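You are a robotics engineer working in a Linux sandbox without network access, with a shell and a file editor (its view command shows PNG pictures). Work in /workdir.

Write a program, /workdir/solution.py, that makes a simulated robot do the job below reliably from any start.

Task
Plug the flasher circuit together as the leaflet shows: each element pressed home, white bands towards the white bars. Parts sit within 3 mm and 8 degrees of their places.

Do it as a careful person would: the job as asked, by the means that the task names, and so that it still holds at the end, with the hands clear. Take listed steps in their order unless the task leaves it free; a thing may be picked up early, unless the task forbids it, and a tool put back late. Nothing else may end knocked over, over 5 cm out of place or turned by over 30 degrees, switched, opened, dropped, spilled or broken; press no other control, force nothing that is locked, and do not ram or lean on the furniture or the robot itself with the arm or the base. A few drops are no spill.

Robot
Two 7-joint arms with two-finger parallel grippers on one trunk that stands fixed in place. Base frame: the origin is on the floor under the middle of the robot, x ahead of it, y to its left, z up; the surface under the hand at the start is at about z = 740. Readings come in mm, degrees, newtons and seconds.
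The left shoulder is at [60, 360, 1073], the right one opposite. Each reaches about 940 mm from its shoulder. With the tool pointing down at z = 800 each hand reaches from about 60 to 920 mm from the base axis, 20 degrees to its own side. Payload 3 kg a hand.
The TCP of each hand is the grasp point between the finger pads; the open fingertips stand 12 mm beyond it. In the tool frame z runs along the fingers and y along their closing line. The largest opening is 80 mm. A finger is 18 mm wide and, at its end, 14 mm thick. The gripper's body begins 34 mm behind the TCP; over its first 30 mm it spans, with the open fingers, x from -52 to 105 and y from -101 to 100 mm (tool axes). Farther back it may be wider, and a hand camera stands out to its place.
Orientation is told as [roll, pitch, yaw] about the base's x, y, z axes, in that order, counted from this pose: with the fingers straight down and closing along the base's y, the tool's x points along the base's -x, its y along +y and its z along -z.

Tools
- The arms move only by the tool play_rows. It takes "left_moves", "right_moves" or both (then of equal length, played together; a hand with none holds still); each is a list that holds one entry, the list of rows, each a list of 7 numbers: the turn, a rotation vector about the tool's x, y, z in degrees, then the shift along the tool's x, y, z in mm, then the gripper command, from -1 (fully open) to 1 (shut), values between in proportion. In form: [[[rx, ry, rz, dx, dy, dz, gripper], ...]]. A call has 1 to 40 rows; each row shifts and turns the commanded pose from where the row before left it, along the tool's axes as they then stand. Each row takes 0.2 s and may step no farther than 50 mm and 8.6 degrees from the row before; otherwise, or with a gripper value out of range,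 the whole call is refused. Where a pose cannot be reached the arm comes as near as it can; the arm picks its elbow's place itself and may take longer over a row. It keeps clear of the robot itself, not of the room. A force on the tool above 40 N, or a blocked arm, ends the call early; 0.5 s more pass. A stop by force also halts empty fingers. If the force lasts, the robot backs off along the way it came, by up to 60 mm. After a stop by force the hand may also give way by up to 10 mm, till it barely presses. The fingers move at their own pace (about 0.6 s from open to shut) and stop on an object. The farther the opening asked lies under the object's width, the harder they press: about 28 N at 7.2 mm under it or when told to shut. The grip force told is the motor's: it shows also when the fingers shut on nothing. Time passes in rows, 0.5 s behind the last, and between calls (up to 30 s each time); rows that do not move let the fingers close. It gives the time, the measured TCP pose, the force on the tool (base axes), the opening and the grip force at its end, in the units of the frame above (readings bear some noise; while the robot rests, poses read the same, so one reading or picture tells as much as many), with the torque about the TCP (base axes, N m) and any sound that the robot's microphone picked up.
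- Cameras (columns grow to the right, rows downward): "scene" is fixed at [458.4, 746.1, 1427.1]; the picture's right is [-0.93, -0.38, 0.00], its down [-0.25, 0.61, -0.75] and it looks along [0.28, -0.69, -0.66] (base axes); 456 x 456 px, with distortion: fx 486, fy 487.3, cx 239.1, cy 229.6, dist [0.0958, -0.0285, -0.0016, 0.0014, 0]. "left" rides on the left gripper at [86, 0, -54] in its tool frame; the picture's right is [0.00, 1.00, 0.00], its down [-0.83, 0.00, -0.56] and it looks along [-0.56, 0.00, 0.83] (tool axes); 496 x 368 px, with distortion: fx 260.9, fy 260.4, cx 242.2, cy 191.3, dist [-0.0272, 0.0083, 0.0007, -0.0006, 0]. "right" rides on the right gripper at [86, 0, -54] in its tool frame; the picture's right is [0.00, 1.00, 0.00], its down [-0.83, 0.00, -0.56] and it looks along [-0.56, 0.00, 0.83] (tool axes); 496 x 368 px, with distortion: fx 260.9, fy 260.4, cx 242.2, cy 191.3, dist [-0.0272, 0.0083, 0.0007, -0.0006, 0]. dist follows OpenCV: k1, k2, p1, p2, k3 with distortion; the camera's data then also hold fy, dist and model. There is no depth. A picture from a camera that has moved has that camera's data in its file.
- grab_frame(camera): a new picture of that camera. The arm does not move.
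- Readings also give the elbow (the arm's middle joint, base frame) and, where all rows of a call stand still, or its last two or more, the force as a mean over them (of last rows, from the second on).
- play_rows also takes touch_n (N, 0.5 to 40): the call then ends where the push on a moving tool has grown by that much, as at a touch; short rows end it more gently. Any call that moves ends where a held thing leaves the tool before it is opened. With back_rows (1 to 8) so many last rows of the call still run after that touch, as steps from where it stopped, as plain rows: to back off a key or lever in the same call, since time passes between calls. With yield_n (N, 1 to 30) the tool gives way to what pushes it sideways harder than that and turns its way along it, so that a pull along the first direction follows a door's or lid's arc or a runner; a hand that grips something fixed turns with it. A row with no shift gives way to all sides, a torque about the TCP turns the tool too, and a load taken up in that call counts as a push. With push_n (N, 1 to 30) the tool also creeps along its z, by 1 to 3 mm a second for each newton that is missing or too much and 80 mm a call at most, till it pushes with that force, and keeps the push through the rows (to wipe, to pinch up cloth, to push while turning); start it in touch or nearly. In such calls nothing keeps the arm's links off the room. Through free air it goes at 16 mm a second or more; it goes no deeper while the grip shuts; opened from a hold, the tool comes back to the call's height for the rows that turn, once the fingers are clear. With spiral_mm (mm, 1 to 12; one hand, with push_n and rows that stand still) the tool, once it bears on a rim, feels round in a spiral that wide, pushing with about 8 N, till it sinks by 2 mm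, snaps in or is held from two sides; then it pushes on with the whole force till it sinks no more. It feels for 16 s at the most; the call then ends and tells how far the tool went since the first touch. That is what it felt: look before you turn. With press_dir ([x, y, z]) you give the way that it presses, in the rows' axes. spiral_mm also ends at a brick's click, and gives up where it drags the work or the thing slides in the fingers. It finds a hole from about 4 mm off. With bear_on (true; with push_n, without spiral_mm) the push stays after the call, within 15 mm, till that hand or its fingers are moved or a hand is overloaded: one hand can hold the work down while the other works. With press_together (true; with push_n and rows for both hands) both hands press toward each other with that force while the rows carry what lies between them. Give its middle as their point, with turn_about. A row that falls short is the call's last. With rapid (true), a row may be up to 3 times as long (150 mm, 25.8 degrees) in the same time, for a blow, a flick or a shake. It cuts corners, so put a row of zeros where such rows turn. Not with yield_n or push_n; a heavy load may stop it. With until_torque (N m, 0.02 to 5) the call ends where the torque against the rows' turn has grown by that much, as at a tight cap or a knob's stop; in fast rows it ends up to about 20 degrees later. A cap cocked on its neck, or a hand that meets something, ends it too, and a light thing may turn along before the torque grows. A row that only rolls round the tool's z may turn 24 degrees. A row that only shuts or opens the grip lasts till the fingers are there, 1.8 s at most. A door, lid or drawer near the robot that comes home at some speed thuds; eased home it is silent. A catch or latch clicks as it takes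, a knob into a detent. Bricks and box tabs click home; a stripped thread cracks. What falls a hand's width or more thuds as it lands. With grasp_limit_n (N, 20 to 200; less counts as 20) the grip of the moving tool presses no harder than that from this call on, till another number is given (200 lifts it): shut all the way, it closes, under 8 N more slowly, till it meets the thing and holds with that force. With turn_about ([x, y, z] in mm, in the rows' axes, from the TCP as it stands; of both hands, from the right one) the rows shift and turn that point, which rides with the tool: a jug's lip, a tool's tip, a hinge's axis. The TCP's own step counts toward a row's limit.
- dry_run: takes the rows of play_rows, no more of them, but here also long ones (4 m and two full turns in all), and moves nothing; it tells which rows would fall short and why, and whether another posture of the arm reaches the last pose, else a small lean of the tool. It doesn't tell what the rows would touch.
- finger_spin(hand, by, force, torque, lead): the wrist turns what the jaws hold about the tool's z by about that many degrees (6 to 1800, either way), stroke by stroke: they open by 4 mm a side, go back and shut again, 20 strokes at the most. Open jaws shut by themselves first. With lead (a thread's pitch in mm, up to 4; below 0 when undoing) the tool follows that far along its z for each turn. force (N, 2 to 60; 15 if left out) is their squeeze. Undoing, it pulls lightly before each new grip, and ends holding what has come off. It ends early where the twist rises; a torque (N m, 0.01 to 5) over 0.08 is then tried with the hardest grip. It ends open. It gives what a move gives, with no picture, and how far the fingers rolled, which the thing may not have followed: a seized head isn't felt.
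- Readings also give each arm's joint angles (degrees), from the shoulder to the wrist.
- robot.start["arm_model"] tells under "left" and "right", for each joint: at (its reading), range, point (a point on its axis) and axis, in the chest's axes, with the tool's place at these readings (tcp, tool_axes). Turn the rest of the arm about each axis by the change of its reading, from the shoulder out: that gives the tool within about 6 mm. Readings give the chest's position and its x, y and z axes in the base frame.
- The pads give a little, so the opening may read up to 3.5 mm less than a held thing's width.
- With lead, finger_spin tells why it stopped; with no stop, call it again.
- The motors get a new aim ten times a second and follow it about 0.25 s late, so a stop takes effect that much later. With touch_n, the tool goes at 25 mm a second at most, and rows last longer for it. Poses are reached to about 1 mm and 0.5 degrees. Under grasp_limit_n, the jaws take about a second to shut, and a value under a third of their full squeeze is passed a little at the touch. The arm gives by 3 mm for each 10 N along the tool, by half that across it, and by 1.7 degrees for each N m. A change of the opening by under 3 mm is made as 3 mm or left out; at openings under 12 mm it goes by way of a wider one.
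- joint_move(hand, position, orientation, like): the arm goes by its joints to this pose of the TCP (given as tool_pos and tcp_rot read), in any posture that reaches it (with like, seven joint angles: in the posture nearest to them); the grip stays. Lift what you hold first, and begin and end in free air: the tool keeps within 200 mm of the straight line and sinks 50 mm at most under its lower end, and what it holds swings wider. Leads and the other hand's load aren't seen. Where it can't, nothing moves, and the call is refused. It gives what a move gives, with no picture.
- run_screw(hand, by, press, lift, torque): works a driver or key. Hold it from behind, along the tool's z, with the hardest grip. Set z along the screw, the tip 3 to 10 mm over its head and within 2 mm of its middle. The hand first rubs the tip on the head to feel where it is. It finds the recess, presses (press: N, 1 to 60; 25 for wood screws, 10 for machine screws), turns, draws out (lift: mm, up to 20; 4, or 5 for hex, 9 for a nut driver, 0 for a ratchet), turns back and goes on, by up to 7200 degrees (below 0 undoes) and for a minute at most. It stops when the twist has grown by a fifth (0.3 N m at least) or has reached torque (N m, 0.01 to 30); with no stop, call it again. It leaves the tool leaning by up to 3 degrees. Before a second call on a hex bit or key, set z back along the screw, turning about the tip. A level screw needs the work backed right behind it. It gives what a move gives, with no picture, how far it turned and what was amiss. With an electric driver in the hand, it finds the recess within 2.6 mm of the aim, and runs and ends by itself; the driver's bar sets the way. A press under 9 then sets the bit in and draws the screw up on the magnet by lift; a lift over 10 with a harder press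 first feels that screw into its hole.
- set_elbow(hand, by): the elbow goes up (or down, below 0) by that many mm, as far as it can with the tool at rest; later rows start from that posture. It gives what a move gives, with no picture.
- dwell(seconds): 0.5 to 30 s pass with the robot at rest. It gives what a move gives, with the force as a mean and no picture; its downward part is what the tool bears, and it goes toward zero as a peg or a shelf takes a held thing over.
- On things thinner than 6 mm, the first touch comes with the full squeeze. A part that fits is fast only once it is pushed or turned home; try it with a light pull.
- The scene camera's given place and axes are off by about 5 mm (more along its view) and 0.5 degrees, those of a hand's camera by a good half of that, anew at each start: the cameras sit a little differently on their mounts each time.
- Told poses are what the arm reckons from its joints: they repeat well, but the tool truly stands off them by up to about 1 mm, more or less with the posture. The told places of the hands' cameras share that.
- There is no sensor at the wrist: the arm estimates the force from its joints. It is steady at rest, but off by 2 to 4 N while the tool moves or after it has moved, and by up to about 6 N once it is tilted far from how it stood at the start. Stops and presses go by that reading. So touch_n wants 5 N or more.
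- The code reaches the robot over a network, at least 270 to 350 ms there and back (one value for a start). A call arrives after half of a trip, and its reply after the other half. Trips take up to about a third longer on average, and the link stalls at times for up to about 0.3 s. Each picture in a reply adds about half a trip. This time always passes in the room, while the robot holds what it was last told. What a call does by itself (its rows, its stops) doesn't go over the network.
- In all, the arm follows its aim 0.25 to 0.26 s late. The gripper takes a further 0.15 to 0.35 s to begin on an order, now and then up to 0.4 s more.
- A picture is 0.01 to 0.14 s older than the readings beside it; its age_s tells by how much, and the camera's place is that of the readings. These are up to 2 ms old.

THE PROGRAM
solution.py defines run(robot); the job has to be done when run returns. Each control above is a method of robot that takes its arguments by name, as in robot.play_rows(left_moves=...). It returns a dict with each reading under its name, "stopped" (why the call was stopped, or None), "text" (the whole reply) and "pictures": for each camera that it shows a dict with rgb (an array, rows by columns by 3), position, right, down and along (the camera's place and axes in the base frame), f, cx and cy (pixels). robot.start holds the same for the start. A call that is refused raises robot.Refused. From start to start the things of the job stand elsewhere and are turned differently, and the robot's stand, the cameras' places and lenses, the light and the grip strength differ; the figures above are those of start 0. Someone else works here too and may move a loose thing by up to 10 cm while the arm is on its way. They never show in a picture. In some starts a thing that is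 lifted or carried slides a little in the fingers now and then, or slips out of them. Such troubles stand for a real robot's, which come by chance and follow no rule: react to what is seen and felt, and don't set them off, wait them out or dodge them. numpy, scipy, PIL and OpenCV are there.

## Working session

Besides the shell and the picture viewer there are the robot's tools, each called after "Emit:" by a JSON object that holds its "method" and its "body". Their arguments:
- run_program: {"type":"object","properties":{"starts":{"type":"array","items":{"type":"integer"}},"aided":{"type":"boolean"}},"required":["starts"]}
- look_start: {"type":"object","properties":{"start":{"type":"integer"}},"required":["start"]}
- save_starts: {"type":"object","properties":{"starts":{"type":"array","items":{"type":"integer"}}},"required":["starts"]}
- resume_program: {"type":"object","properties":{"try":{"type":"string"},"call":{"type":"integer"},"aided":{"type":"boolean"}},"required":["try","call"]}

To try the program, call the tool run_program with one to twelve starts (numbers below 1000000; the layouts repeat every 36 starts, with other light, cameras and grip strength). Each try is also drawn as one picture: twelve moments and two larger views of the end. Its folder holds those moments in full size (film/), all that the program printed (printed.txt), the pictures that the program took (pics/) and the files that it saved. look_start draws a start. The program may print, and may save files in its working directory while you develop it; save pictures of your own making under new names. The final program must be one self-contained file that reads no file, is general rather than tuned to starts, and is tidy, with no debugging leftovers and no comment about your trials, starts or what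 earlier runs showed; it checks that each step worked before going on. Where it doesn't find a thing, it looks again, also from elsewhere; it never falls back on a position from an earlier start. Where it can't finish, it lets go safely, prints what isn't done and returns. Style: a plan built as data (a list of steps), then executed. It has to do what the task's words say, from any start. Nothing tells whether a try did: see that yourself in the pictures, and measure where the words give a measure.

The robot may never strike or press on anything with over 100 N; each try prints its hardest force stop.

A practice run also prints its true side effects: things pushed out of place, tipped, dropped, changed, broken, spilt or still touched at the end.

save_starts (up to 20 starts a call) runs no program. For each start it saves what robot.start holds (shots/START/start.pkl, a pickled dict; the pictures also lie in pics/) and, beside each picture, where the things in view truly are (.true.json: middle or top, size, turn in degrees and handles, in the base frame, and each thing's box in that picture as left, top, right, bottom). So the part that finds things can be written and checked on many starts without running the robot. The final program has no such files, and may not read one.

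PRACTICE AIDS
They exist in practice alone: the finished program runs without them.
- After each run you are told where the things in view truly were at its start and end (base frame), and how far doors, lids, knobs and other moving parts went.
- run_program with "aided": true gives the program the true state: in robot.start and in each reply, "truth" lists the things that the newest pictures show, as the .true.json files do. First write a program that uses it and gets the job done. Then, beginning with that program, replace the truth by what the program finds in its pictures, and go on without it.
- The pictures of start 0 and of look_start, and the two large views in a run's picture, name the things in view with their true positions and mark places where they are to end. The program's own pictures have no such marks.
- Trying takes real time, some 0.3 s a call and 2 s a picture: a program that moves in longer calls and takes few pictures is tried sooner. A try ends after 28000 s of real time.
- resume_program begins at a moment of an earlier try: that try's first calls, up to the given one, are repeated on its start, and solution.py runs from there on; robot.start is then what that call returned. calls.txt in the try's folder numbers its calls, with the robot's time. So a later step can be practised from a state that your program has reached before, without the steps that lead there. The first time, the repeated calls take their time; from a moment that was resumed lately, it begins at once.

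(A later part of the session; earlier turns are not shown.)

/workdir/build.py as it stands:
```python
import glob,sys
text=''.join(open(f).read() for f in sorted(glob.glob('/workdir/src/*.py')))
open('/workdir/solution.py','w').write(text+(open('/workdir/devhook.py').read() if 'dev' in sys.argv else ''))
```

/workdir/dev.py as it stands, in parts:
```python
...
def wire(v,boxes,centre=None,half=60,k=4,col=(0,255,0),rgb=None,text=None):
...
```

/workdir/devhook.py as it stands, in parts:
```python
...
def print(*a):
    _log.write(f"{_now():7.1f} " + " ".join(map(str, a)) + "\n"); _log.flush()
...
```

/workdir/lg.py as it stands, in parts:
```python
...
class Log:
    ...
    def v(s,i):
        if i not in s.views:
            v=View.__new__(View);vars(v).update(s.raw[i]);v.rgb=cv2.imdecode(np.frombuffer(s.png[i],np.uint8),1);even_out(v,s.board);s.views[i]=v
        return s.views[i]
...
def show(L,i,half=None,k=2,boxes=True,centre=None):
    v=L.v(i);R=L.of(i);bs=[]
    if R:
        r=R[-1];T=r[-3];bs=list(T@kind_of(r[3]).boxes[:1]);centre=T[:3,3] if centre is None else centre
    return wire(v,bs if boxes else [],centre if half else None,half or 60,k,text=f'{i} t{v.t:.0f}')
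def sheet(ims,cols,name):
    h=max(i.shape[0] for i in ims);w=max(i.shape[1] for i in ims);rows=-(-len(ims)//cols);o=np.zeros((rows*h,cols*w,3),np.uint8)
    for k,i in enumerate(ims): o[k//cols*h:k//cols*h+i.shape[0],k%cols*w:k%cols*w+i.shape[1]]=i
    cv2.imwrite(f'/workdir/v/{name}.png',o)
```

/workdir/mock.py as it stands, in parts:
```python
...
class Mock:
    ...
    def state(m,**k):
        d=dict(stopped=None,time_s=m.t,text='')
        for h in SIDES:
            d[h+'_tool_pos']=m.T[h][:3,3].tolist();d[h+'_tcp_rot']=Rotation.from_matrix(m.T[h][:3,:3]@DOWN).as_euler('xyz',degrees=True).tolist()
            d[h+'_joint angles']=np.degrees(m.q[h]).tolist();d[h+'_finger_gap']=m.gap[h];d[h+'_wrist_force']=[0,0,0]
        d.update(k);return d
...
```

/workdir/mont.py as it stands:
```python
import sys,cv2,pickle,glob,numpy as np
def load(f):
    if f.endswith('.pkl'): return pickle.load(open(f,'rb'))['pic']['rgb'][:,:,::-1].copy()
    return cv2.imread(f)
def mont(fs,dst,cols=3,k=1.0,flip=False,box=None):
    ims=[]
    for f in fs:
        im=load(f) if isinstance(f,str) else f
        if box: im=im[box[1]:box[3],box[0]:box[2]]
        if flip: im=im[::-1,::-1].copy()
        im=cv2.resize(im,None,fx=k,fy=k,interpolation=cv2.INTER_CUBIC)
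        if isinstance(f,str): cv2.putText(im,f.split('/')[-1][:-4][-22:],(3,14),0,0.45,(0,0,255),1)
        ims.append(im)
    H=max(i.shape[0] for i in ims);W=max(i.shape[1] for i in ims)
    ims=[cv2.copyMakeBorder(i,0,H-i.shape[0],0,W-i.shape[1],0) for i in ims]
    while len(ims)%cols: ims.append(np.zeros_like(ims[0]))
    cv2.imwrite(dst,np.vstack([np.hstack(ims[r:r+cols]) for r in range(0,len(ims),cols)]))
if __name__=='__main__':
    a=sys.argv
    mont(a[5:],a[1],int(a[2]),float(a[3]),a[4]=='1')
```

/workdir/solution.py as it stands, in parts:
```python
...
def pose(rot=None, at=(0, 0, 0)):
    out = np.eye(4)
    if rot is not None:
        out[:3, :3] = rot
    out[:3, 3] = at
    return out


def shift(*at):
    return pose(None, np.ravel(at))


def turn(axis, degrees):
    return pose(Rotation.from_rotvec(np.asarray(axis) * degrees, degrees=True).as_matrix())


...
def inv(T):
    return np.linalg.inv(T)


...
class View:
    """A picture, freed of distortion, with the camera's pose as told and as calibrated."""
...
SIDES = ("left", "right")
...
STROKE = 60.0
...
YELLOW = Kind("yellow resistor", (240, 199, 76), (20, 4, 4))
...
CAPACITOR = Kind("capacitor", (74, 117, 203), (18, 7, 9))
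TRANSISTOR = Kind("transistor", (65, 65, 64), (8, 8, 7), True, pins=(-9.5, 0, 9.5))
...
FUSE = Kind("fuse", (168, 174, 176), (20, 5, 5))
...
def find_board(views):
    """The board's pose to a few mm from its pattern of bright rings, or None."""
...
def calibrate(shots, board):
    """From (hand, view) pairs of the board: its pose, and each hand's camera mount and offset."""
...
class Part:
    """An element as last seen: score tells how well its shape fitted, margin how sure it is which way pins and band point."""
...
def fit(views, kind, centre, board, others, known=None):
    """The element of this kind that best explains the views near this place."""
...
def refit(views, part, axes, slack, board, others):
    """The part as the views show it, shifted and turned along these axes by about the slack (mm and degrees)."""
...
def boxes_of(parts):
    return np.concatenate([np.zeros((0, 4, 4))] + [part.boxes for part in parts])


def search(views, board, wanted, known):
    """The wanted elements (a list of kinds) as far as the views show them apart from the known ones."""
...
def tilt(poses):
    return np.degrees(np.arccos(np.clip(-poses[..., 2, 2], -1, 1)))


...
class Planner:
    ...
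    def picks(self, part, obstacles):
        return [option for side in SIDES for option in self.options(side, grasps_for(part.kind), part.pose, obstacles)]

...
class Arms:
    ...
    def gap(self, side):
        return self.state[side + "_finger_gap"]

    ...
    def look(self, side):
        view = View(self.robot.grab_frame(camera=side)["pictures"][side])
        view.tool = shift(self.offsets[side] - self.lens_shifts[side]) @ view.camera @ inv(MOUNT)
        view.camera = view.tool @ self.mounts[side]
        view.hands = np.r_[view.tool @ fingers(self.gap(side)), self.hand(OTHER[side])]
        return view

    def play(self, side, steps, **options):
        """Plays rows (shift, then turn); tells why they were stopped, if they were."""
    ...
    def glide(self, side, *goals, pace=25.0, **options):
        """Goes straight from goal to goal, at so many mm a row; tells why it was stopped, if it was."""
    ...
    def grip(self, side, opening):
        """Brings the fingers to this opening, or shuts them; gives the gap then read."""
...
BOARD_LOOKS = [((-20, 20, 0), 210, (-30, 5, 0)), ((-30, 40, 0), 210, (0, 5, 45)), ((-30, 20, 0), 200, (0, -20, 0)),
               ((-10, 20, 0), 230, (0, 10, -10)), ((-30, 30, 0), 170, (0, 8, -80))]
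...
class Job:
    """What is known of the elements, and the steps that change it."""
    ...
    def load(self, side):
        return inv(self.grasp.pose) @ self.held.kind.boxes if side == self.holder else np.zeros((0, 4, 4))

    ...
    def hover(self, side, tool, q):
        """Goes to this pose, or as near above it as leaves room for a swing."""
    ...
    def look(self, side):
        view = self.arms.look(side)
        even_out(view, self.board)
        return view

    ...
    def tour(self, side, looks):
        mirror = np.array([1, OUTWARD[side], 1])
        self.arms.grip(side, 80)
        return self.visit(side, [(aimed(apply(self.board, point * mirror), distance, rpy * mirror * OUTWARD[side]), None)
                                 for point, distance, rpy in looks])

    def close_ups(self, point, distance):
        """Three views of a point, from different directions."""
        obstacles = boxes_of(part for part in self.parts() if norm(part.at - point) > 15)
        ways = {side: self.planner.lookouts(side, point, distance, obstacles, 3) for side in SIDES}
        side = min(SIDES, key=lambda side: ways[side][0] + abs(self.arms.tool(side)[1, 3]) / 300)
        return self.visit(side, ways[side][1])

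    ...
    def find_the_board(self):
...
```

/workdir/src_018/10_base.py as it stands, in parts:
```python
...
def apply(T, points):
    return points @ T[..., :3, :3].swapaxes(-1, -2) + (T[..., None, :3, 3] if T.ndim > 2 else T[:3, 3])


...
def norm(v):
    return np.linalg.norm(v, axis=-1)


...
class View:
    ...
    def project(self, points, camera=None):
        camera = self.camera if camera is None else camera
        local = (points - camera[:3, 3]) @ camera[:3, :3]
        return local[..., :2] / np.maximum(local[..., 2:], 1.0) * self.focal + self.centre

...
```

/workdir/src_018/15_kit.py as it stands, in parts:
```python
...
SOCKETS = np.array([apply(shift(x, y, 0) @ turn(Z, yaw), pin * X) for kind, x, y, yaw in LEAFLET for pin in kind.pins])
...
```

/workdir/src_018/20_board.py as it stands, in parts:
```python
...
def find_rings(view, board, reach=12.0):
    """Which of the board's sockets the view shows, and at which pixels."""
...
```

View /workdir/v/a.png

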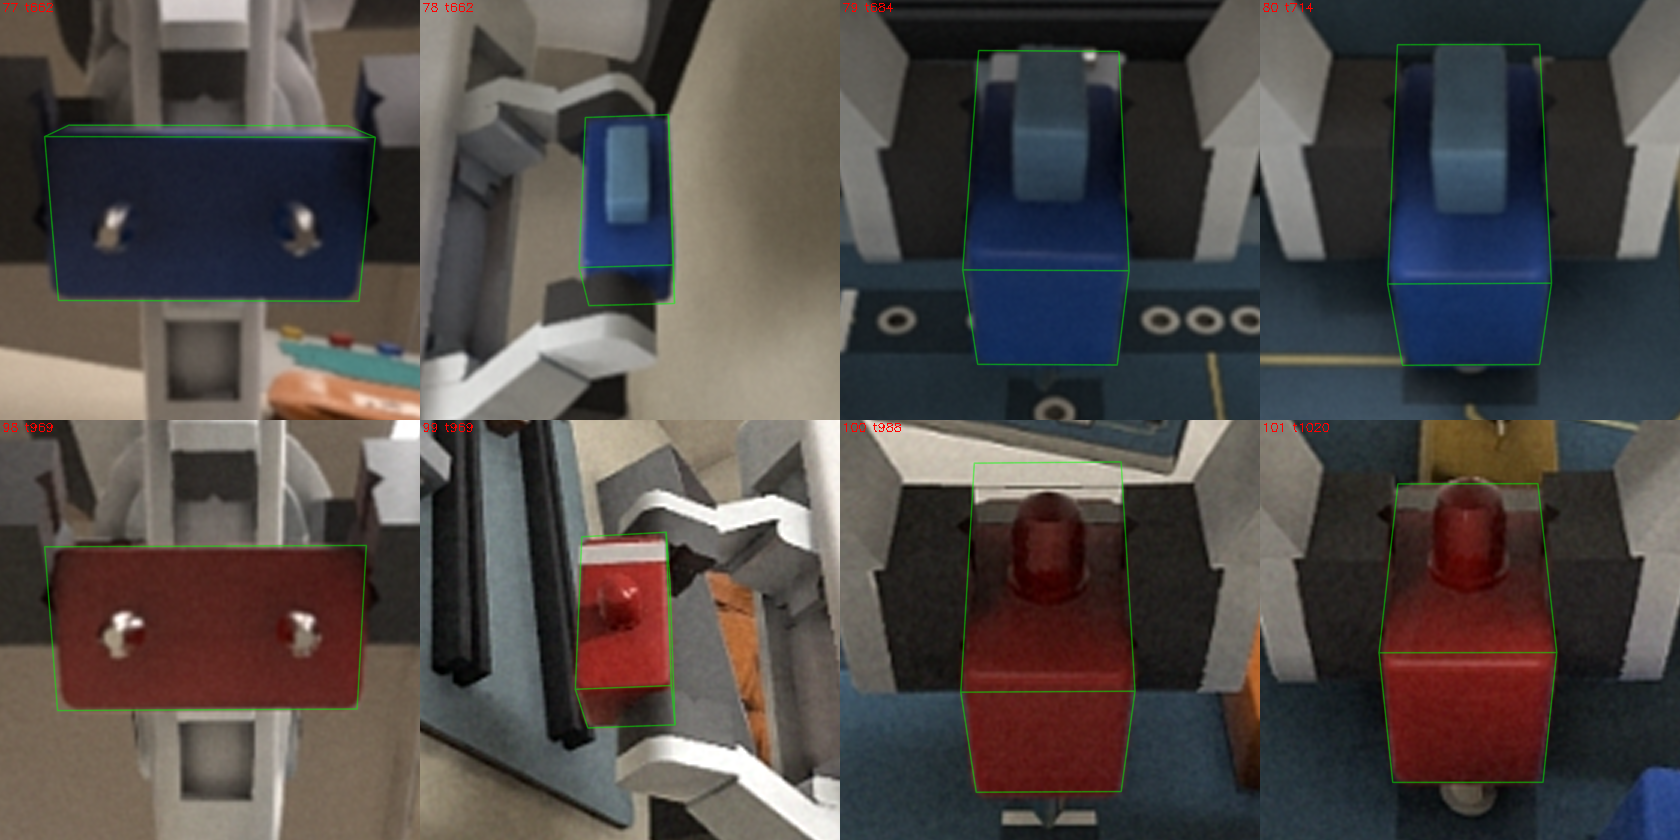

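View /workdir/v/b.png

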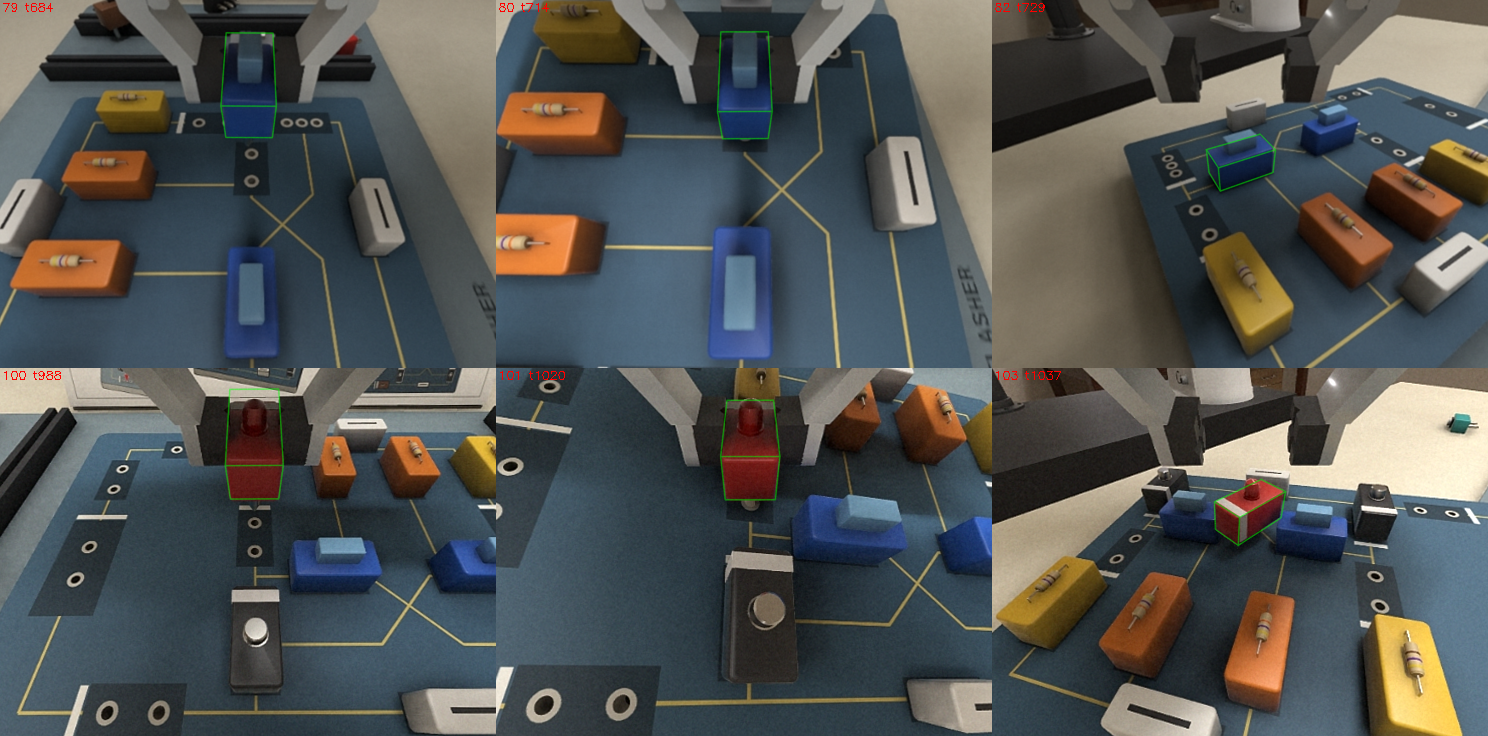

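```bash
cd /workdir; cat > t.py <<'EOF'
import re,glob,numpy as np
rows=[]
for f in sorted(glob.glob('runs/018_start*/log.txt')):
    s=f.split('start')[1][:2];L=open(f).read().split('\n');end={'43':720,'45':600,'54':1020,'58':930}.get(s,1e9)
    for i,l in enumerate(L):
        m=re.match(r' *([\d.]+) +refit/check_hold (.*) v\[(\d+)\] d\[(.*)\] s(.*) m(.*)',l)
        if m and float(m[1])<end:
            d=np.array(re.findall(r'-?\d+\.\d*',m[4]),float);nxt=[x for x in L[i+1:i+5]]
            pr=[x for x in nxt if 'press' in x];off=[x for x in nxt if '->' in x]
            res=('snap' if pr and 'snap' in pr[0] else 'NOSNAP' if pr else 'none')
            if not 'seat off' in nxt[0]: res='skip';off=[]
            rows.append((s,m[1],m[2][:6],m[3],d,m[5],m[6],res,off[0].split('off')[1] if off else ''))
np.set_printoptions(precision=1,suppress=True,linewidth=200)
D=np.array([r[4] for r in rows]);print(len(rows),'pitch hist',np.histogram(abs(D[:,3:]).max(1),[0,1,2,3,4,5,6,8,10,15,50])[0],'shift',np.histogram(np.linalg.norm(D[:,:3],axis=1),[0,.5,1,1.5,2,3,5,50])[0])
for r in rows:
    if abs(r[4][3:]).max()>3.5 or r[7]!='snap' or np.linalg.norm(r[4][:3])>1.6: print(*r)
EOF
python t.py
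```

```text
194 pitch hist [27 49 58 21  9  4  2  4  4 16] shift [35 88 26 18 15 11  1]
42 510.6 yellow 66 [-0.4 -0.1  1.   0.1  3.7 -0.1] 0.88 0.18 snap  [-0.3 -0.3  1.4]
42 703.4 capaci 81 [ 1.5  0.2 -1.7 -0.2  0.6  0.1] 0.55 -0.32 snap  [-0.4  2.2  3.3]
42 1097.6 green  118 [ 1.   0.2 -0.7  0.1 -4.2 -0.5] 0.83 0.14 skip 
43 468.3 orange 59 [-1.6  0.2 -2.8  0.2  2.3  0.1] 0.80 0.16 snap  [ 0.6 -0.2  0.5]
43 684.1 capaci 79 [-0.3 -0.2  0.3 -0.3  8.2 -0.2] 0.77 0.03 NOSNAP  [ 0.3 -2.4  5.6]
43 714.1 capaci 80 [ 0.1 -0.2 -0.3 -0.   4.5  0.7] 0.82 -0.03 skip 
44 473.2 yellow 59 [ 0.1 -0.2 -1.6  0.2 -2.  -0.2] 0.96 0.35 snap  [ 0.  -0.1  0.1]
44 974.5 red la 105 [ 0.2  0.2 -0.1  0.3 -7.3 -0.3] 0.86 -0.02 snap  [-1.3  0.3  2. ]
44 1233.3 diode 130 [-0.2  0.3 -1.   0.1  8.3 -0.5] 0.58 0.06 skip 
44 1385.1 diode 158 [ 0.7 -0.2 -2.   0.3 -1.8 -0.3] 0.84 0.20 snap  [0.  1.5 1.2]
45 489.1 orange 62 [-0.5 -0.   0.4 -0.5  3.6 -0.4] 0.77 0.22 snap  [-0.3  0.1  1.7]
48 401.8 yellow 53 [-1.   0.2  1.1  0.3  4.1 -0.3] 0.87 0.25 snap  [-0.6  0.3  1.4]
48 448.1 orange 56 [-0.5  0.   0.1  0.2 -4.6  0.3] 0.48 0.11 snap  [ 0.1 -0.4 -0.4]
48 505.8 orange 61 [ 0.2  0.2 -2.2  0.8 -6.2  0. ] 0.63 0.68 skip 
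48 568.4 orange 66 [-0.1  0.1 -0.5  0.2  0.9 -0.3] 0.38 0.03 NOSNAP  [-0.1  0.2  1.4]
48 793.7 capaci 86 [ 0.1 -0.5 -0.1  0.7 -5.4 -0. ] 0.44 0.10 snap  [0.2 0.6 1.4]
48 855.1 transi 91 [ 1.2 -0.3  1.1  0.1  2.1 -0.4] 0.51 -0.08 snap  [ 1.3 -0.3 -1.1]
48 1056.9 red la 109 [ 0.3 -0.  -0.5  0.1 -3.6 -0.3] 0.95 0.34 snap  [-0.6 -0.2  0.3]
48 1084.8 green  112 [-0.2  0.   0.6  0.2 -1.8  0.2] 0.87 -0.01 skip 
48 1240.8 green  140 [ 1.3 -0.2  2.4  0.  -4.5 -0. ] 0.92 0.24 snap  [ 1.4 -0.1  0.7]
48 1357.4 key 152 [-1.1  0.  -3.2  0.2 16.   0.1] 0.72 0.24 skip 
48 1430.7 key 160 [-0.8 -0.  -2.7  0.3 15.3 -0.1] 0.74 0.22 skip 
48 1503.4 key 168 [-1.7 -0.2 -6.1 -0.4 11.8  0.1] 0.55 -0.08 skip 
48 1576.4 key 176 [-1.6 -0.  -4.7  0.4 16.4  0.2] 0.73 0.21 skip 
48 1648.4 key 184 [-1.  -0.1 -3.1  0.2 15.2  0.4] 0.74 0.25 skip 
48 1726.5 key 192 [-0.8  0.1 -2.6 -0.3 15.3  0.5] 0.68 0.14 skip 
48 1794.2 key 200 [-1.3  0.1 -3.1  0.  15.6  0.4] 0.78 0.23 skip 
48 1867.8 key 208 [-0.9 -0.1 -2.7  0.  15.4 -0.4] 0.76 0.27 skip 
48 1934.1 key 216 [-0.5  0.3  0.7  0.2  5.7 -0.1] 0.60 0.14 NOSNAP  [-2.4  0.5 14.8]
48 1956.1 key 217 [-0.2 -0.   0.  -0.   4.7 -0.2] 0.69 0.24 NOSNAP  [-10.   -3.   14.8]
48 2143.0 supply 234 [ 0.1 -0.3 -1.3  0.4 -3.6  0.3] 0.83 0.28 snap  [ 0.3 -0.4 -0.1]
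48 2237.2 diode 241 [ 1.2 -0.1  1.2 -0.1  0.7 -0.2] 0.71 0.21 skip 
48 2487.4 key 280 [-0.9 -0.  -2.5  0.3 15.2  0. ] 0.80 0.31 skip 
48 2567.2 key 288 [-1.3 -0.1 -3.3  0.2 15.8 -0.2] 0.74 0.21 skip 
48 2646.0 key 296 [-1.3 -0.  -3.   0.  15.8 -0. ] 0.77 0.34 skip 
48 2720.6 key 304 [-1.4 -0.1 -4.  -0.2 16.1  0.1] 0.72 0.18 skip 
48 2792.8 key 312 [-0.8 -0.1 -2.7  0.3 15.3 -0.2] 0.79 0.33 skip 
48 2866.5 key 320 [-1.3 -0.  -4.2  0.2 17.1  0.3] 0.75 0.34 skip 
48 2938.3 key 328 [-0.7 -0.  -2.6  0.2 15.4 -0.1] 0.76 0.22 skip 
48 3007.5 key 336 [-0.8 -0.1 -2.6  0.1 15.2 -0.3] 0.80 0.34 skip 
48 3120.8 key 350 [-1.4 -0.  -3.1 -0.4 15.9  0.1] 0.73 0.23 skip 
52 283.9 link 44 [ 0.8  0.1  1.2  0.5 -5.1  0.1] 0.38 0.04 snap  [ 0.2 -0.   1. ]
52 550.7 orange 66 [0.8 0.4 0.4 0.3 1.  0.1] 0.55 0.22 NOSNAP  [-0.9 -0.3  1.3]
52 603.2 capaci 69 [ 0.5 -0.   0.8 -0.1 -4.  -0.5] 0.44 -0.30 snap  [0.2 1.3 0.2]
52 953.6 red la 98 [ 0.   0.1 -0.7  0.4  1.1 -0.2] 0.84 0.07 NOSNAP  [-1.3 -0.4  1.4]
52 1003.4 green  101 [ 1.3  0.2  2.1 -0.2 -3.8  0.1] 0.92 0.24 snap  [ 0.7 -0.3  1.8]
53 1201.0 diode 121 [ 0.1 -0.4 -1.6  0.3 -2.5  0.1] 0.94 0.26 snap  [-0.3 -0.4 -0. ]
54 386.8 yellow 51 [-1.9  0.  -3.5  0.3  1.4  0.1] 0.64 -0.03 snap  [-1.4  0.4  1.6]
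54 790.4 transi 86 [-0.4 -0.2 -0.5 -0.6  1.9  0.1] 0.56 0.01 NOSNAP  [-0.9 -0.6  0.8]
54 898.5 transi 93 [ 0.6 -0.  -1.9 -0.3 -2.5 -0.6] 0.48 0.11 snap  [1.3 0.1 1.6]
54 987.7 red la 100 [ 1.2  0.1  1.4 -0.2 -9.3 -0.1] 0.90 0.24 NOSNAP  [ 3.6 -0.5  8. ]
54 1019.7 red la 101 [-0.8  0.  -1.1  0.3 11.7 -0. ] 0.81 -0.01 skip 
56 612.4 capaci 70 [ 1.  -0.   1.9  0.3 -2.8 -0. ] 0.90 0.30 snap  [-0.2  1.6  0.2]
56 734.9 transi 80 [ 0.1  0.1 -1.6  0.5 -2.4 -0.4] 0.51 0.11 snap  [-1.   0.4  0.1]
56 1124.8 fuse 111 [-1.1  0.2  1.4  0.5 -0.3 -0.4] 0.43 0.10 snap  [-1.7  0.4 -1.1]
57 250.9 link 43 [-1.  -0.1 -1.7  0.2  1.3 -0.6] 0.38 0.02 snap  [-0.2  0.  -0.1]
57 948.8 red la 102 [ 0.3 -0.3 -0.9 -0.5 -3.8  0.1] 0.96 0.01 snap  [-0.1 -0.1  0.4]
57 1040.2 green  109 [ 1.2 -0.   1.1 -0.1 -0.8 -0.2] 0.78 0.18 snap  [-1.6 -0.1  2.2]
57 1272.8 diode 127 [ 0.5  0.   0.8 -0.4  0.9 -0.5] 0.76 0.28 skip 
57 1432.5 diode 157 [ 1.4 -0.3 -2.4  0.2 -1.7 -0.5] 0.87 0.18 snap  [-0.4  0.6  1.1]
58 661.2 transi 76 [ 1.5  0.3  1.6  0.1 -0.3  0.2] 0.56 0.08 snap  [ 0.1  0.1 -0.5]
58 826.5 red la 90 [  1.2   0.4   1.5   0.1 -11.6   0.2] 0.96 0.24 NOSNAP  [ 4.1 -0.8  9. ]
58 838.7 red la 91 [-0.8  0.  -1.   0.5 13.2  0.3] 0.87 -0.03 snap  [-0.1  0.3  0.2]
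58 901.5 green  96 [ 1.2  0.1  1.4  0.3 -9.4 -0.3] 0.99 0.24 NOSNAP  [3.4 0.2 6.7]
59 278.0 link 45 [ 0.1 -0.3 -0.3 -0.9  3.9 -1. ] 0.37 0.11 snap  [ 0.3  0.1 -0.3]
59 491.1 orange 62 [-0.4 -0.1 -0.  -0.3 -3.6 -0.2] 0.44 0.43 snap  [-0.5  0.4 -0.8]
59 552.5 orange 67 [-0.3  0.3 -0.6  0.1 -4.2  0.2] 0.46 0.73 skip 
59 602.8 orange 72 [-0.   0.2 -0.4  0.3 -5.7 -0.3] 0.78 0.12 snap  [-0.   0.4  0.1]
59 777.3 capaci 86 [-0.9  0.  -1.   0.2 -4.1 -0.1] 0.44 -0.21 snap  [-0.2 -1.6  2.6]
59 1060.4 green  110 [ 1.1 -0.2  1.6  0.3 -1.3 -0.6] 0.85 0.18 snap  [ 0.2 -0.3  0.3]
59 1227.4 supply 125 [-0.6 -0.1  0.4  0.3 -1.7  0. ] 0.96 0.31 skip 
```

```bash
cd /workdir; sh() { awk -v a=$2 -v b=$3 '$1>=a && $1<=b' runs/018_start$1/log.txt | cut -c1-200; }; sh 45 570 660; echo; sh 48 1262 1380;  cat > t.py <<'EOF'
from lg import *
ims=[]
for s,i in ((48,152),(48,216),(42,118),(44,130),(48,112),(57,127),(59,125),(48,241),(48,61)):
    L=Log(f'018_start{s}');v=L.v(i);im=show(L,i,None,1)[::-1,::-1].copy()
    w,px=find_rings(v,L.board,6.)
    for p in v.project(apply(L.board,SOCKETS)): cv2.circle(im,tuple(np.int32(p)),1,(0,0,255),-1)
    for p in px: cv2.circle(im,tuple(np.int32(p)),9,(0,255,0),1)
    ims.append(im[::-1,::-1])
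sheet(ims,3,'a')
EOF
python t.py
```

```text
  573.2       refit/check_hold orange resistor v[69] d[-0.9 -0.   0.6  0.1  1.5  0.2] s0.81 m0.16
  573.2       seat off [-0.   0.   0.   0.1 -0.1 -0. ]
  584.8       press 22 3 heard snap | stopped in row 3 (right hand): it sank and bears again, or is held from two sides; the commanded pose is now the measured one | z 787.8 [-1.5  1.7  0.9]
  584.8       -> True off [-0.5 -0.4  0.5]
  587.7       refit/sits orange resistor v[70] d[-1.2 -0.4 -2.  -2.2  1.1  0.3] s1.20 m0.24
  587.7   capacitor, left hand: pick, pass, plug
  587.7     pick [ 65.6 275.4  -0.1] up[0. 1. 0.] (0, 255, 1, 0) w36.0 open46 rough=False cost0.3 tilt16
  597.1       refit/pick capacitor v[71] d[-0.5 -0.8  1.  -0.3  1.9 -0.3] s1.11 m-0.62
  597.1   the capacitor does not lie as expected
  597.1     recover
  597.1     examine
  611.2       fit capacitor v[72, 73, 74] [ 65.8 274.9  -0.6] s1.10 m0.07
  611.2       refit/take_stock green lamp v[73, 72] d[-0.1 -0.1 -0.1 -0.2 -0.5  2.1] s1.40 m0.21
  611.2       refit/take_stock supply v[74, 73, 72] d[-1.3 -0.2 -0.1  0.3 -0.8  1.1] s1.04 m0.34
  611.2       refit/take_stock capacitor v[74, 73, 72] d[ 0.1  0.1 -0.  -0.1  0.4 -0.3] s1.10 m0.05
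  611.2   capacitor, left hand: pick, pass, plug
  611.2     pick [ 65.8 274.9  -0.6] up[0. 1. 0.] (0, 255, 1, 0) w36.0 open46 rough=False cost2.8 tilt16
  616.5       refit/pick capacitor v[75] d[ 0.1 -0.6  1.  -0.7  1.3 -0.2] s1.21 m-0.42
  621.9       shut left 35.4
  623.8     pass (1, 0, 1, 0)
  625.0   the left arm was stopped on its way: stopped (left hand): the force on the tool passed its limit at 40 N (the readings are from after the stop); the commanded pose is now the measured one
  625.0     recover
  626.7     put_down
  626.7     lay [-210.2   75.   -20.2] up[0. 1. 0.]
  631.8   the capacitor is not in the fingers
  631.8     recover
  641.2       refit/take_stock red lamp v[77, 78] d[-0.8  0.2 -2.  -0.8  6.1 -0.3] s0.97 m-0.19
  641.2       refit/take_stock key v[77, 78, 76] d[-1.8  0.   3.  -0.1  3.8 -0.2] s1.17 m0.64
  641.2     search 1 -> []
  641.2     survey

 1264.6       refit/pick key v[142] d[-0.3 -0.6  1.6 -0.1 -0.3 -0.3] s1.36 m0.36
 1270.7       shut left 35.4
 1272.4     pass (1, 345, 1, 4.5)
 1280.2       refit/check_hold key v[143, 144] d[ 0.3 -0.1 -1.4 12.   0.2 -0.1] s0.70 m0.11
 1287.2       shut right 19.6
 1290.2   the right hand did not get hold of the key
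 1290.2     recover
 1290.2     put_down
 1290.2     lay [-239.9   74.8  -14.4] up[ 0.   0.7 -0.7]
 1303.4       refit/lay key v[145] d[-1.1 -8.3 -8.9  0.2  0.9 -0.7] s0.78 m-0.88
 1303.4     examine
 1315.9       fit key v[146, 147, 148] [-230.2   74.7  -21.3] s1.13 m0.55
 1315.9   key, left hand: pick, pass, plug
 1315.9     pick [-230.2   74.7  -21.3] up[ 0.  1. -0.] (0, 225, -1, 0) w36.0 open46 rough=False cost1.2 tilt45
 1322.3       refit/pick key v[149] d[-0.  -0.2  0.  -0.7 -0.3 -0.2] s1.27 m1.20
 1328.4       shut left 35.4
 1330.1     pass (1, 345, 1, 4.5)
 1336.9       refit/check_hold key v[150, 151] d[-0.   0.4 -0.4  2.   0.6  0.1] s1.06 m0.61
 1344.1       shut right 17.6
 1351.0     plug step 12 tilt15 cost0.4
 1357.4       refit/check_hold key v[152] d[-1.1  0.  -3.2  0.2 16.   0.1] s0.72 m0.24
 1357.4     lay [-239.9   74.8   -4.4] up[-0.5  0.   0.9]
 1368.1       refit/lay key v[153] d[-4.7 23.4 -2.7  2.3 -0.5 -3. ] s0.30 m-0.02
 1368.1     examine
```

View /workdir/v/a.png

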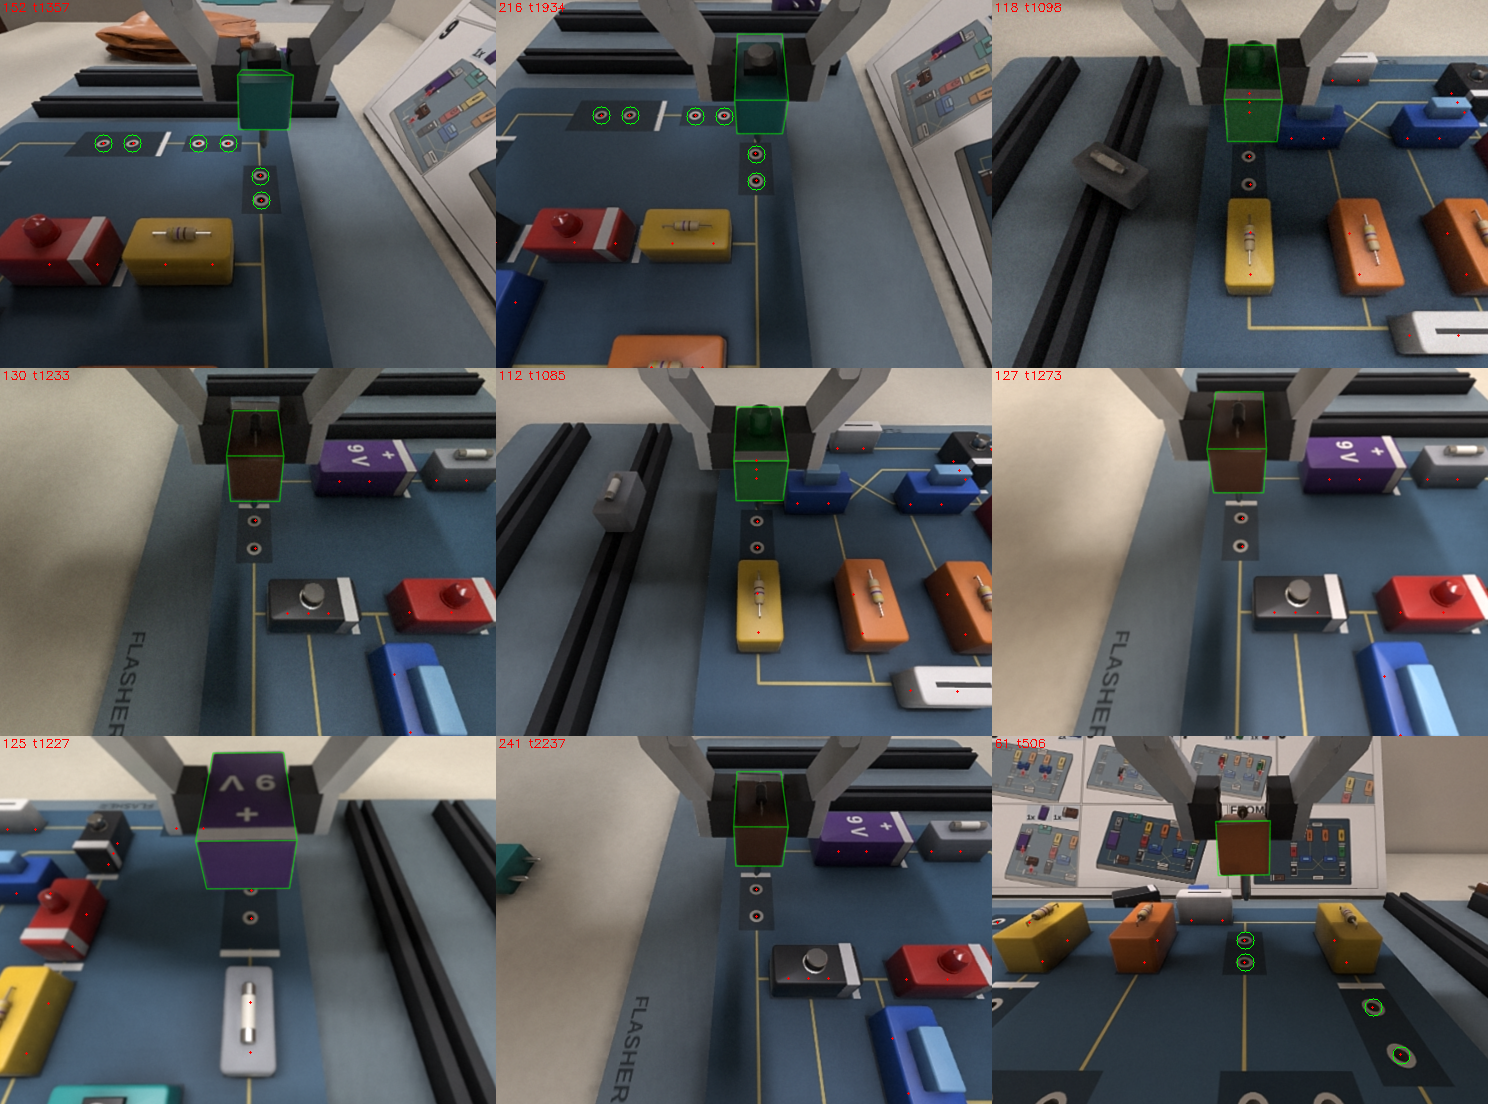

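```bash
cd /workdir; cat > t.py <<'EOF'
from lg import *
L=Log('018_start45');c=apply(L.board,np.array([65.6,275.4,0]))
ims=[wire(L.v(i),[],c,45,4,text=str(i)) for i in (71,72,73,74,75)]+[cv2.resize(wire(L.v(i),[],None,45,1,text=str(i)),(360,360)) for i in (76,77,78)]
sheet(ims,4,'a')
EOF
python t.py; awk '$2>615 && $2<640' runs/018_start45/calls.txt | cut -c1-200; grep search runs/018_start45/log.txt | head -1 | cut -c1-900; sed -n 2,14p runs/018_start45/log.txt | cut -c1-140
```

```text
283 616.5 s joint_move
284 616.8 s grab_frame
285 620.5 s play_rows
286 621.9 s play_rows
287 623.8 s play_rows
288 625.0 s joint_move
289 626.7 s play_rows
290 631.8 s joint_move
291 634.0 s joint_move
292 634.3 s grab_frame
293 637.0 s joint_move
294 637.3 s grab_frame
   84.2     search 16 -> [('red l', [-191.0, -311.0, -21.0], 1.32, 0.43), ('green', [-24.0, 200.0, -1.0], 1.48, 0.57), ('diode', [-55.0, -353.0, -22.0], 1.03, 0.25), ('suppl', [-28.0, 264.0, 0.0], 1.18, 0.58), ('trans', [142.0, -93.0, -15.0], 1.07, 0.46), ('trans', [139.0, -324.0, -15.0], 0.83, 0.19), ('orang', [-13.0, -242.0, -16.0], 1.12, 0.56), ('orang', [133.0, 152.0, -15.0], 1.02, 0.46), ('capac', [105.0, -169.0, -15.0], 1.11, 0.38), ('capac', [66.0, 275.0, -0.0], 1.03, 0.11), ('yello', [-135.0, 92.0, -15.0], 1.25, 0.55), ('yello', [29.0, -163.0, -15.0], 1.25, 0.54), ('key', [-144.0, 197.0, -15.0], 1.17, 0.66), ('fuse', [-24.0, -200.0, -1.0], 0.75, 0.27), ('link', [26.0, 310.0, -17.0], 1.15, 0.84), ('link', [-218.0, -134.0, -25.0], 0.61, 0.68)]
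   84.2     examine
  113.5       fit capacitor v[29, 30, 31] [ 65.6 275.4  -0.1] s1.09 m0.06
  113.5     examine
  131.3       fit link v[32, 33, 34] [-217.5 -133.6  -25.4] s0.58 m0.46
  131.3     comb
  131.3   link, left hand: pick, pass, plug
  131.3     pick [-217.5 -133.6  -25.4] up[-0.  1. -0.] (0, 255, 1, 0) w31.0 open41 rough=False cost2.7 tilt15
  155.1       refit/pick link v[35] d[ 0.4 -0.2  0.7  0.1  0.5  0.1] s0.65 m0.67
  160.6       shut left 30.0
  162.4     pass (1, 0, 1, 0)
  176.3       refit/check_hold link v[36, 37] d[ 0.   2.8 -2.   1.4 -0.8  0.5] s0.49 m0.56
  182.9       shut right 11.4
  190.2     plug step 0 tilt0 cost0.1
```

View /workdir/v/a.png

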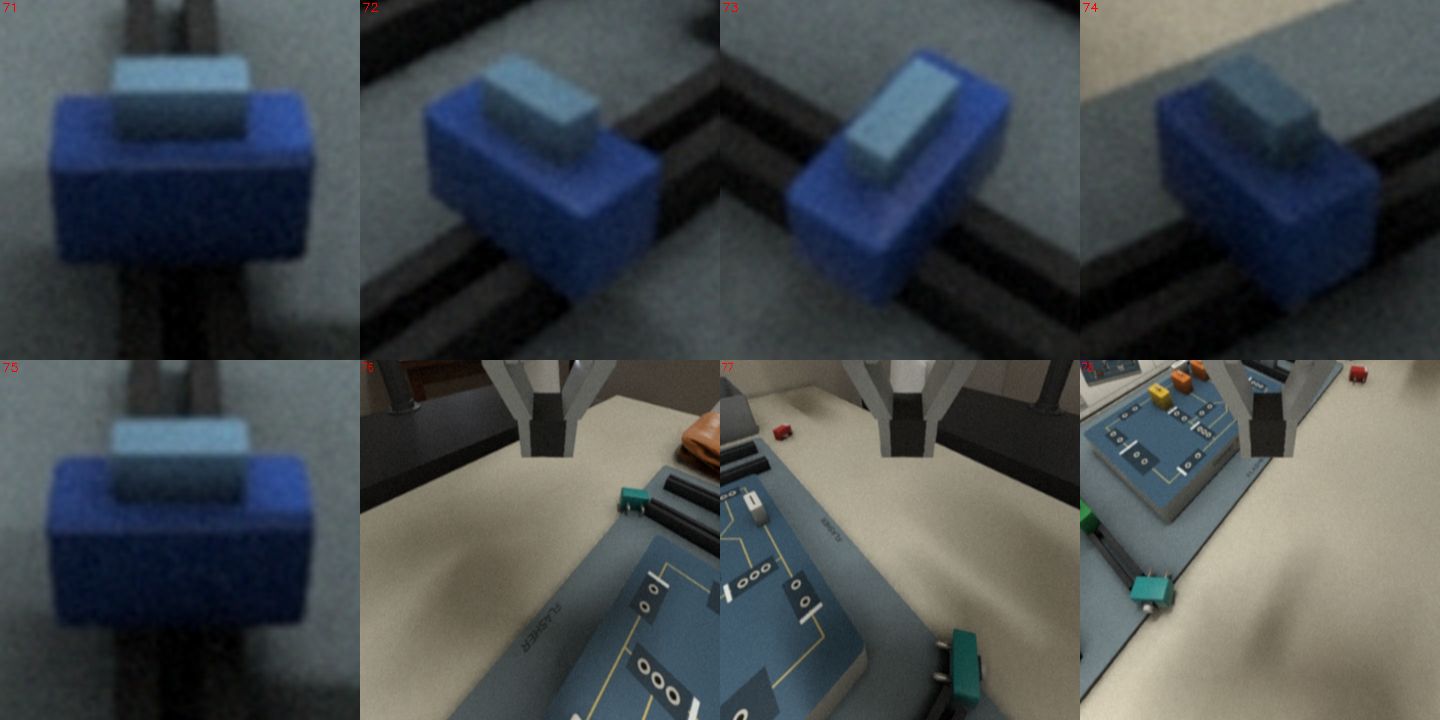

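```bash
cd /workdir; cat > t.py <<'EOF'
import json,glob,pickle,numpy as np
from solution import find_board,View
BP={}
for s in range(36):
    st=pickle.load(open(f'/workdir/shots/{s}/start.pkl','rb'))
    B=find_board([View(p) for p in st['pictures'].values()])[:2,3];B=np.array([round(B[0]/50)*50,round((B[1]-25)/50)*50+25]);BP[s]=B
    d=json.load(open(f'/workdir/shots/{s}/pics/000_scene.true.json'));T=d['things'] if isinstance(d,dict) else d
    o=[]
    for t in T:
        if 'shirt' in t['name']: continue
        c=np.array(t['centre']);rel=c[:2]-B;tl=t.get('tilt',0)
        if min(abs(abs(rel[1])-200),abs(abs(rel[1])-275))<20 and -150<rel[0]<175 and not 80<tl<100 and not(tl<5 and min(abs(abs(rel[1])-200),abs(abs(rel[1])-275))<2 and (abs(t['yaw'])%90<3 or abs(t['yaw'])%90>87) and t['foot_top_z'][0]<747.5):
            o.append(f"{t['name'][:9]}{rel.astype(int)} z{c[2]:.0f} yaw{t['yaw']:.0f} t{tl} {t['foot_top_z']}")
    print(s,len(T),' | '.join(o))
pickle.dump(BP,open('boards.pkl','wb'))
EOF
python build.py; python t.py;python - <<'EOF'
import json
d=json.load(open(f'/workdir/shots/9/pics/000_scene.true.json'));T=d['things'] if isinstance(d,dict) else d
for t in T:
    if t['centre'][2]>760: print(t)
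EOF
```

```text
0 16 
1 16 transisto[  76 -285] z767 yaw177 t0 [748.0, 785.0]
2 16 fuse elem[ -42 -208] z766 yaw141 t0 [747.0, 784.0] | diode ele[ 141 -268] z765 yaw35 t0 [747.0, 782.0] | green lam[-55 195] z768 yaw50 t0 [747.0, 788.0]
3 16 
4 16 link plug[ -4 284] z763 yaw-99 t0 [747.0, 779.0]
5 16 fuse elem[  -9 -187] z765 yaw-94 t3 [747.0, 784.0] | small res[  73 -211] z765 yaw-12 t8 [745.0, 785.0]
6 16 fuse elem[   4 -191] z766 yaw153 t5 [746.0, 785.0] | capacitor[ -6 268] z767 yaw134 t0 [747.0, 787.0]
7 16 supply bl[128 268] z764 yaw139 t0 [747.0, 780.0] | diode ele[ 105 -267] z765 yaw45 t0 [747.0, 782.0]
8 16 diode ele[  96 -275] z765 yaw176 t0 [747.0, 782.0] | transisto[112 219] z765 yaw48 t7 [745.0, 786.0]
9 16 supply bl[-28 266] z764 yaw-3 t5 [745.0, 783.0] | capacitor[ 65 275] z768 yaw89 t0 [748.0, 788.0]
10 16 fuse elem[  58 -200] z766 yaw-179 t0 [748.0, 784.0] | large res[143 195] z765 yaw-133 t0 [747.0, 782.0]
11 16 small res[-113  285] z765 yaw-8 t4 [746.0, 784.0] | small res[  66 -192] z765 yaw-161 t0 [747.0, 782.0] | transisto[119 190] z767 yaw-3 t0 [748.0, 785.0]
12 16 
13 16 
14 16 
15 16 large res[  12 -283] z765 yaw35 t0 [747.0, 782.0] | green lam[-16 192] z768 yaw-19 t0 [747.0, 789.0]
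16 16 capacitor[  87 -211] z767 yaw-77 t8 [745.0, 790.0]
17 16 fuse elem[ -17 -208] z766 yaw140 t0 [747.0, 784.0]
18 16 supply bl[ 60 291] z764 yaw121 t2 [746.0, 781.0]
19 16 large res[  24 -267] z765 yaw-158 t0 [747.0, 782.0]
20 16 
21 16 diode ele[ 101 -269] z765 yaw140 t0 [747.0, 782.0] | small res[ 106 -193] z765 yaw-39 t0 [747.0, 782.0] | transisto[139 189] z766 yaw-90 t1 [747.0, 785.0]
22 16 small res[-73 189] z765 yaw1 t8 [745.0, 785.0] | large res[ 30 211] z765 yaw-2 t8 [745.0, 785.0]
23 16 link plug[-100 -267] z763 yaw-75 t0 [747.0, 779.0]
24 16 
25 16 key eleme[-90 268] z766 yaw128 t0 [747.0, 785.0] | transisto[113 181] z765 yaw-130 t9 [744.0, 786.0]
26 16 supply bl[113 266] z764 yaw168 t5 [745.0, 783.0] | small res[ 126 -210] z765 yaw179 t8 [745.0, 785.0] | large res[ 125 -266] z765 yaw165 t4 [746.0, 784.0]
27 16 
28 16 
29 16 small res[  81 -200] z765 yaw-1 t0 [748.0, 783.0]
30 16 
31 16 fuse elem[  45 -207] z766 yaw127 t0 [747.0, 784.0] | transisto[ 135 -264] z767 yaw177 t0 [748.0, 785.0]
32 16 
33 16 
34 16 transisto[ 19 211] z767 yaw177 t0 [748.0, 785.0]
35 16 large res[ 23 210] z765 yaw-9 t5 [746.0, 784.0] | large res[ -45 -264] z765 yaw-11 t8 [745.0, 785.0]
{'name': 'supply block', 'centre': [622.0, 191.0, 764.0], 'size': [28.0, 54.0, 33.0], 'yaw': -3.0, 'tilt': 5, 'foot_top_z': [745.0, 783.0], 'box': [97, 265, 122, 282]}
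{'name': 'fuse element', 'centre': [626.0, -275.0, 766.0], 'size': [18.0, 36.0, 36.0], 'yaw': 90.0, 'tilt': 0, 'foot_top_z': [747.0, 784.0], 'box': [280, 207, 288, 215]}
{'name': 'green lamp element', 'centre': [626.0, 125.0, 768.0], 'size': [18.0, 36.0, 41.0], 'yaw': -90.0, 'tilt': 0, 'foot_top_z': [747.0, 788.0], 'box': [128, 255, 141, 272]}
{'name': 'capacitor element', 'centre': [715.0, 200.0, 768.0], 'size': [36.0, 18.0, 40.0], 'yaw': 89.0, 'tilt': 0, 'foot_top_z': [748.0, 788.0], 'box': [87, 234, 105, 245]}
```

```bash
cd /workdir; cat exp3.py | head -30; cat > exp5.py <<'EOF'
import os,re,json,pickle
from dev import *
T={9:(CAPACITOR,65,275,89),10:(FUSE,58,-200,91),29:(YELLOW,81,-200,89),1:(TRANSISTOR,76,-285,87),11:(TRANSISTOR,119,190,87),34:(TRANSISTOR,19,211,87)}
def F(arms,side): return np.array(arms.state[side+'_wrist_force']),np.array(arms.state[side+'_ft_torque'])
def run(robot):
    s=int(re.search(r'start(\d+)',os.getcwd())[1])%36;kind,x,y,yaw=T[s]
    job=Job(robot);arms=job.arms;job.find_the_board();shots=job.views
    for side in SIDES: shots+=[(side,v) for v in job.tour(side,BOARD_LOOKS)]
    job.board,arms.mounts,arms.offsets=calibrate(shots,job.board);job.planner=Planner(arms.chains,job.board)
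    part=Part(kind,job.board@shift(x,y,0)@turn(Z,yaw))
    views=job.close_ups(part.at,165)
    free=fit(views,kind,part.at,job.board,boxes_of([]));print('free fit up',free.pose[2,:3],free.score,free.margin)
    part=refit(views,part,np.eye(3),np.array([3,3,2,2,2,6.]),job.board,boxes_of([]));print('at',apply(inv(job.board),part.at),part.pose[:3,0],part.score,part.margin)
    o=[o for o in job.planner.picks(part,boxes_of([])) if o.grasp.family[0]==0];o=min(o,key=lambda o:o.cost+tilt(o.pose@o.grasp.pose)/10);side=o.side
    tool=part.pose@o.grasp.pose;print(side,o.grasp.family)
    arms.grip(side,o.opening);job.hover(side,tool@shift(0,0,-STROKE),o.q)
    arms.glide(side,tool@shift(0,0,-STROKE),tool,touch_n=8);print('round',*F(arms,side))
    print('gap',arms.grip(side,0),*F(arms,side));V=[job.look(side)]
    pickle.dump(dict(board=job.board,mounts=arms.mounts,offsets=arms.offsets,lens=arms.lens_shifts,side=side,tool=tool,part=part.pose,o=o.opening),open(f'/workdir/wedge{s}.pkl','wb'))
    for k in (2,4,6,9,14,20):
        arms.glide(side,shift(0,0,k)@tool);arms.play(side,np.zeros((3,6)));print(k,round(arms.tool(side)[2,3]-tool[2,3],1),*F(arms,side),arms.gap(side))
        if k in(9,20): V.append(job.look(side))
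    cv2.imwrite(f'/workdir/v/w{s}.png',np.hstack([v.rgb[::-1,::-1,::-1] for v in V]))
    arms.glide(side,tool,touch_n=8)
EOF
echo 'import sys;sys.path.insert(0,"/workdir")
from exp5 import run' > solution.py
```

```text
from t_plan import *
def mkarms(robot,s):
    st=pickle.load(open(f'/workdir/shots/{s}/start.pkl','rb'))
    class R: start=st
    arms=Arms(R);arms.robot=robot;arms.state=robot.start;arms.aims={h:arms.told(h) for h in SIDES}
    _,arms.mounts,arms.offsets=pickle.load(open(sorted(glob.glob(f'/workdir/runs/*_start{s}/cal.pkl'))[-1],'rb'))
    for h in SIDES: arms.openings[h]=0. if arms.state[h+'_grasp_force']>10 else arms.gap(h)
    return arms
def run(robot):
    s=31;pl,P=load(s);arms=mkarms(robot,s);side='right';ch=arms.chains[side]
    print(list(robot.start),np.degrees(arms.joints(side)).round(),arms.told(side)[:3,3],arms.gap(side))
    spot=pl.free_spots(P)[0];kind=LINK;er=Errand(pl,kind,place_of(0),P)
    T=shift(spot+6*Z)@turn(Z,90)@turn(X,-90)
    o=next(o for o in pl.picks(Part(kind,T),boxes_of(P)) if o.side==side and o.grasp.family==(0,105,-1))
    c,m=er.onward(side,o.grasp);at,gq,tq=pl.meeting(side,o.grasp,m[0][1],boxes_of(P))
    G=at@o.grasp.pose;home=arms.tool(side),arms.joints(side)
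    def jm(tag,goal,q,back=True):
        rpy=Rotation.from_matrix(goal[:3,:3]@DOWN).as_euler('xyz',degrees=True)
        try:
            arms.state=robot.joint_move(hand=side,position=goal[:3,3].tolist(),orientation=rpy.tolist(),**({} if q is None else dict(like=np.degrees(q).tolist())))
            arms.aims[side]=goal
            print(tag,'ok',np.degrees(arms.joints(side)).round(),arms.state['time_s'],arms.state['stopped'])
            if back: jm('  back',*home,False)
            return True
        except robot.Refused as e: print(tag,'REFUSED',e);return False
    print(G[:3,3],tilt(G),np.degrees(gq).round())
    for k in range(2): jm('same',G,gq)
    for d in ((0,0,10),(0,0,40),(0,-40,0),(2,0,0),(0,0,-3)):
        H=shift(*d)@G;jm(str(d),H,ch.follow(gq[None],H[None])[0][0])
    for sh in (.5,.8,.95,1):
```

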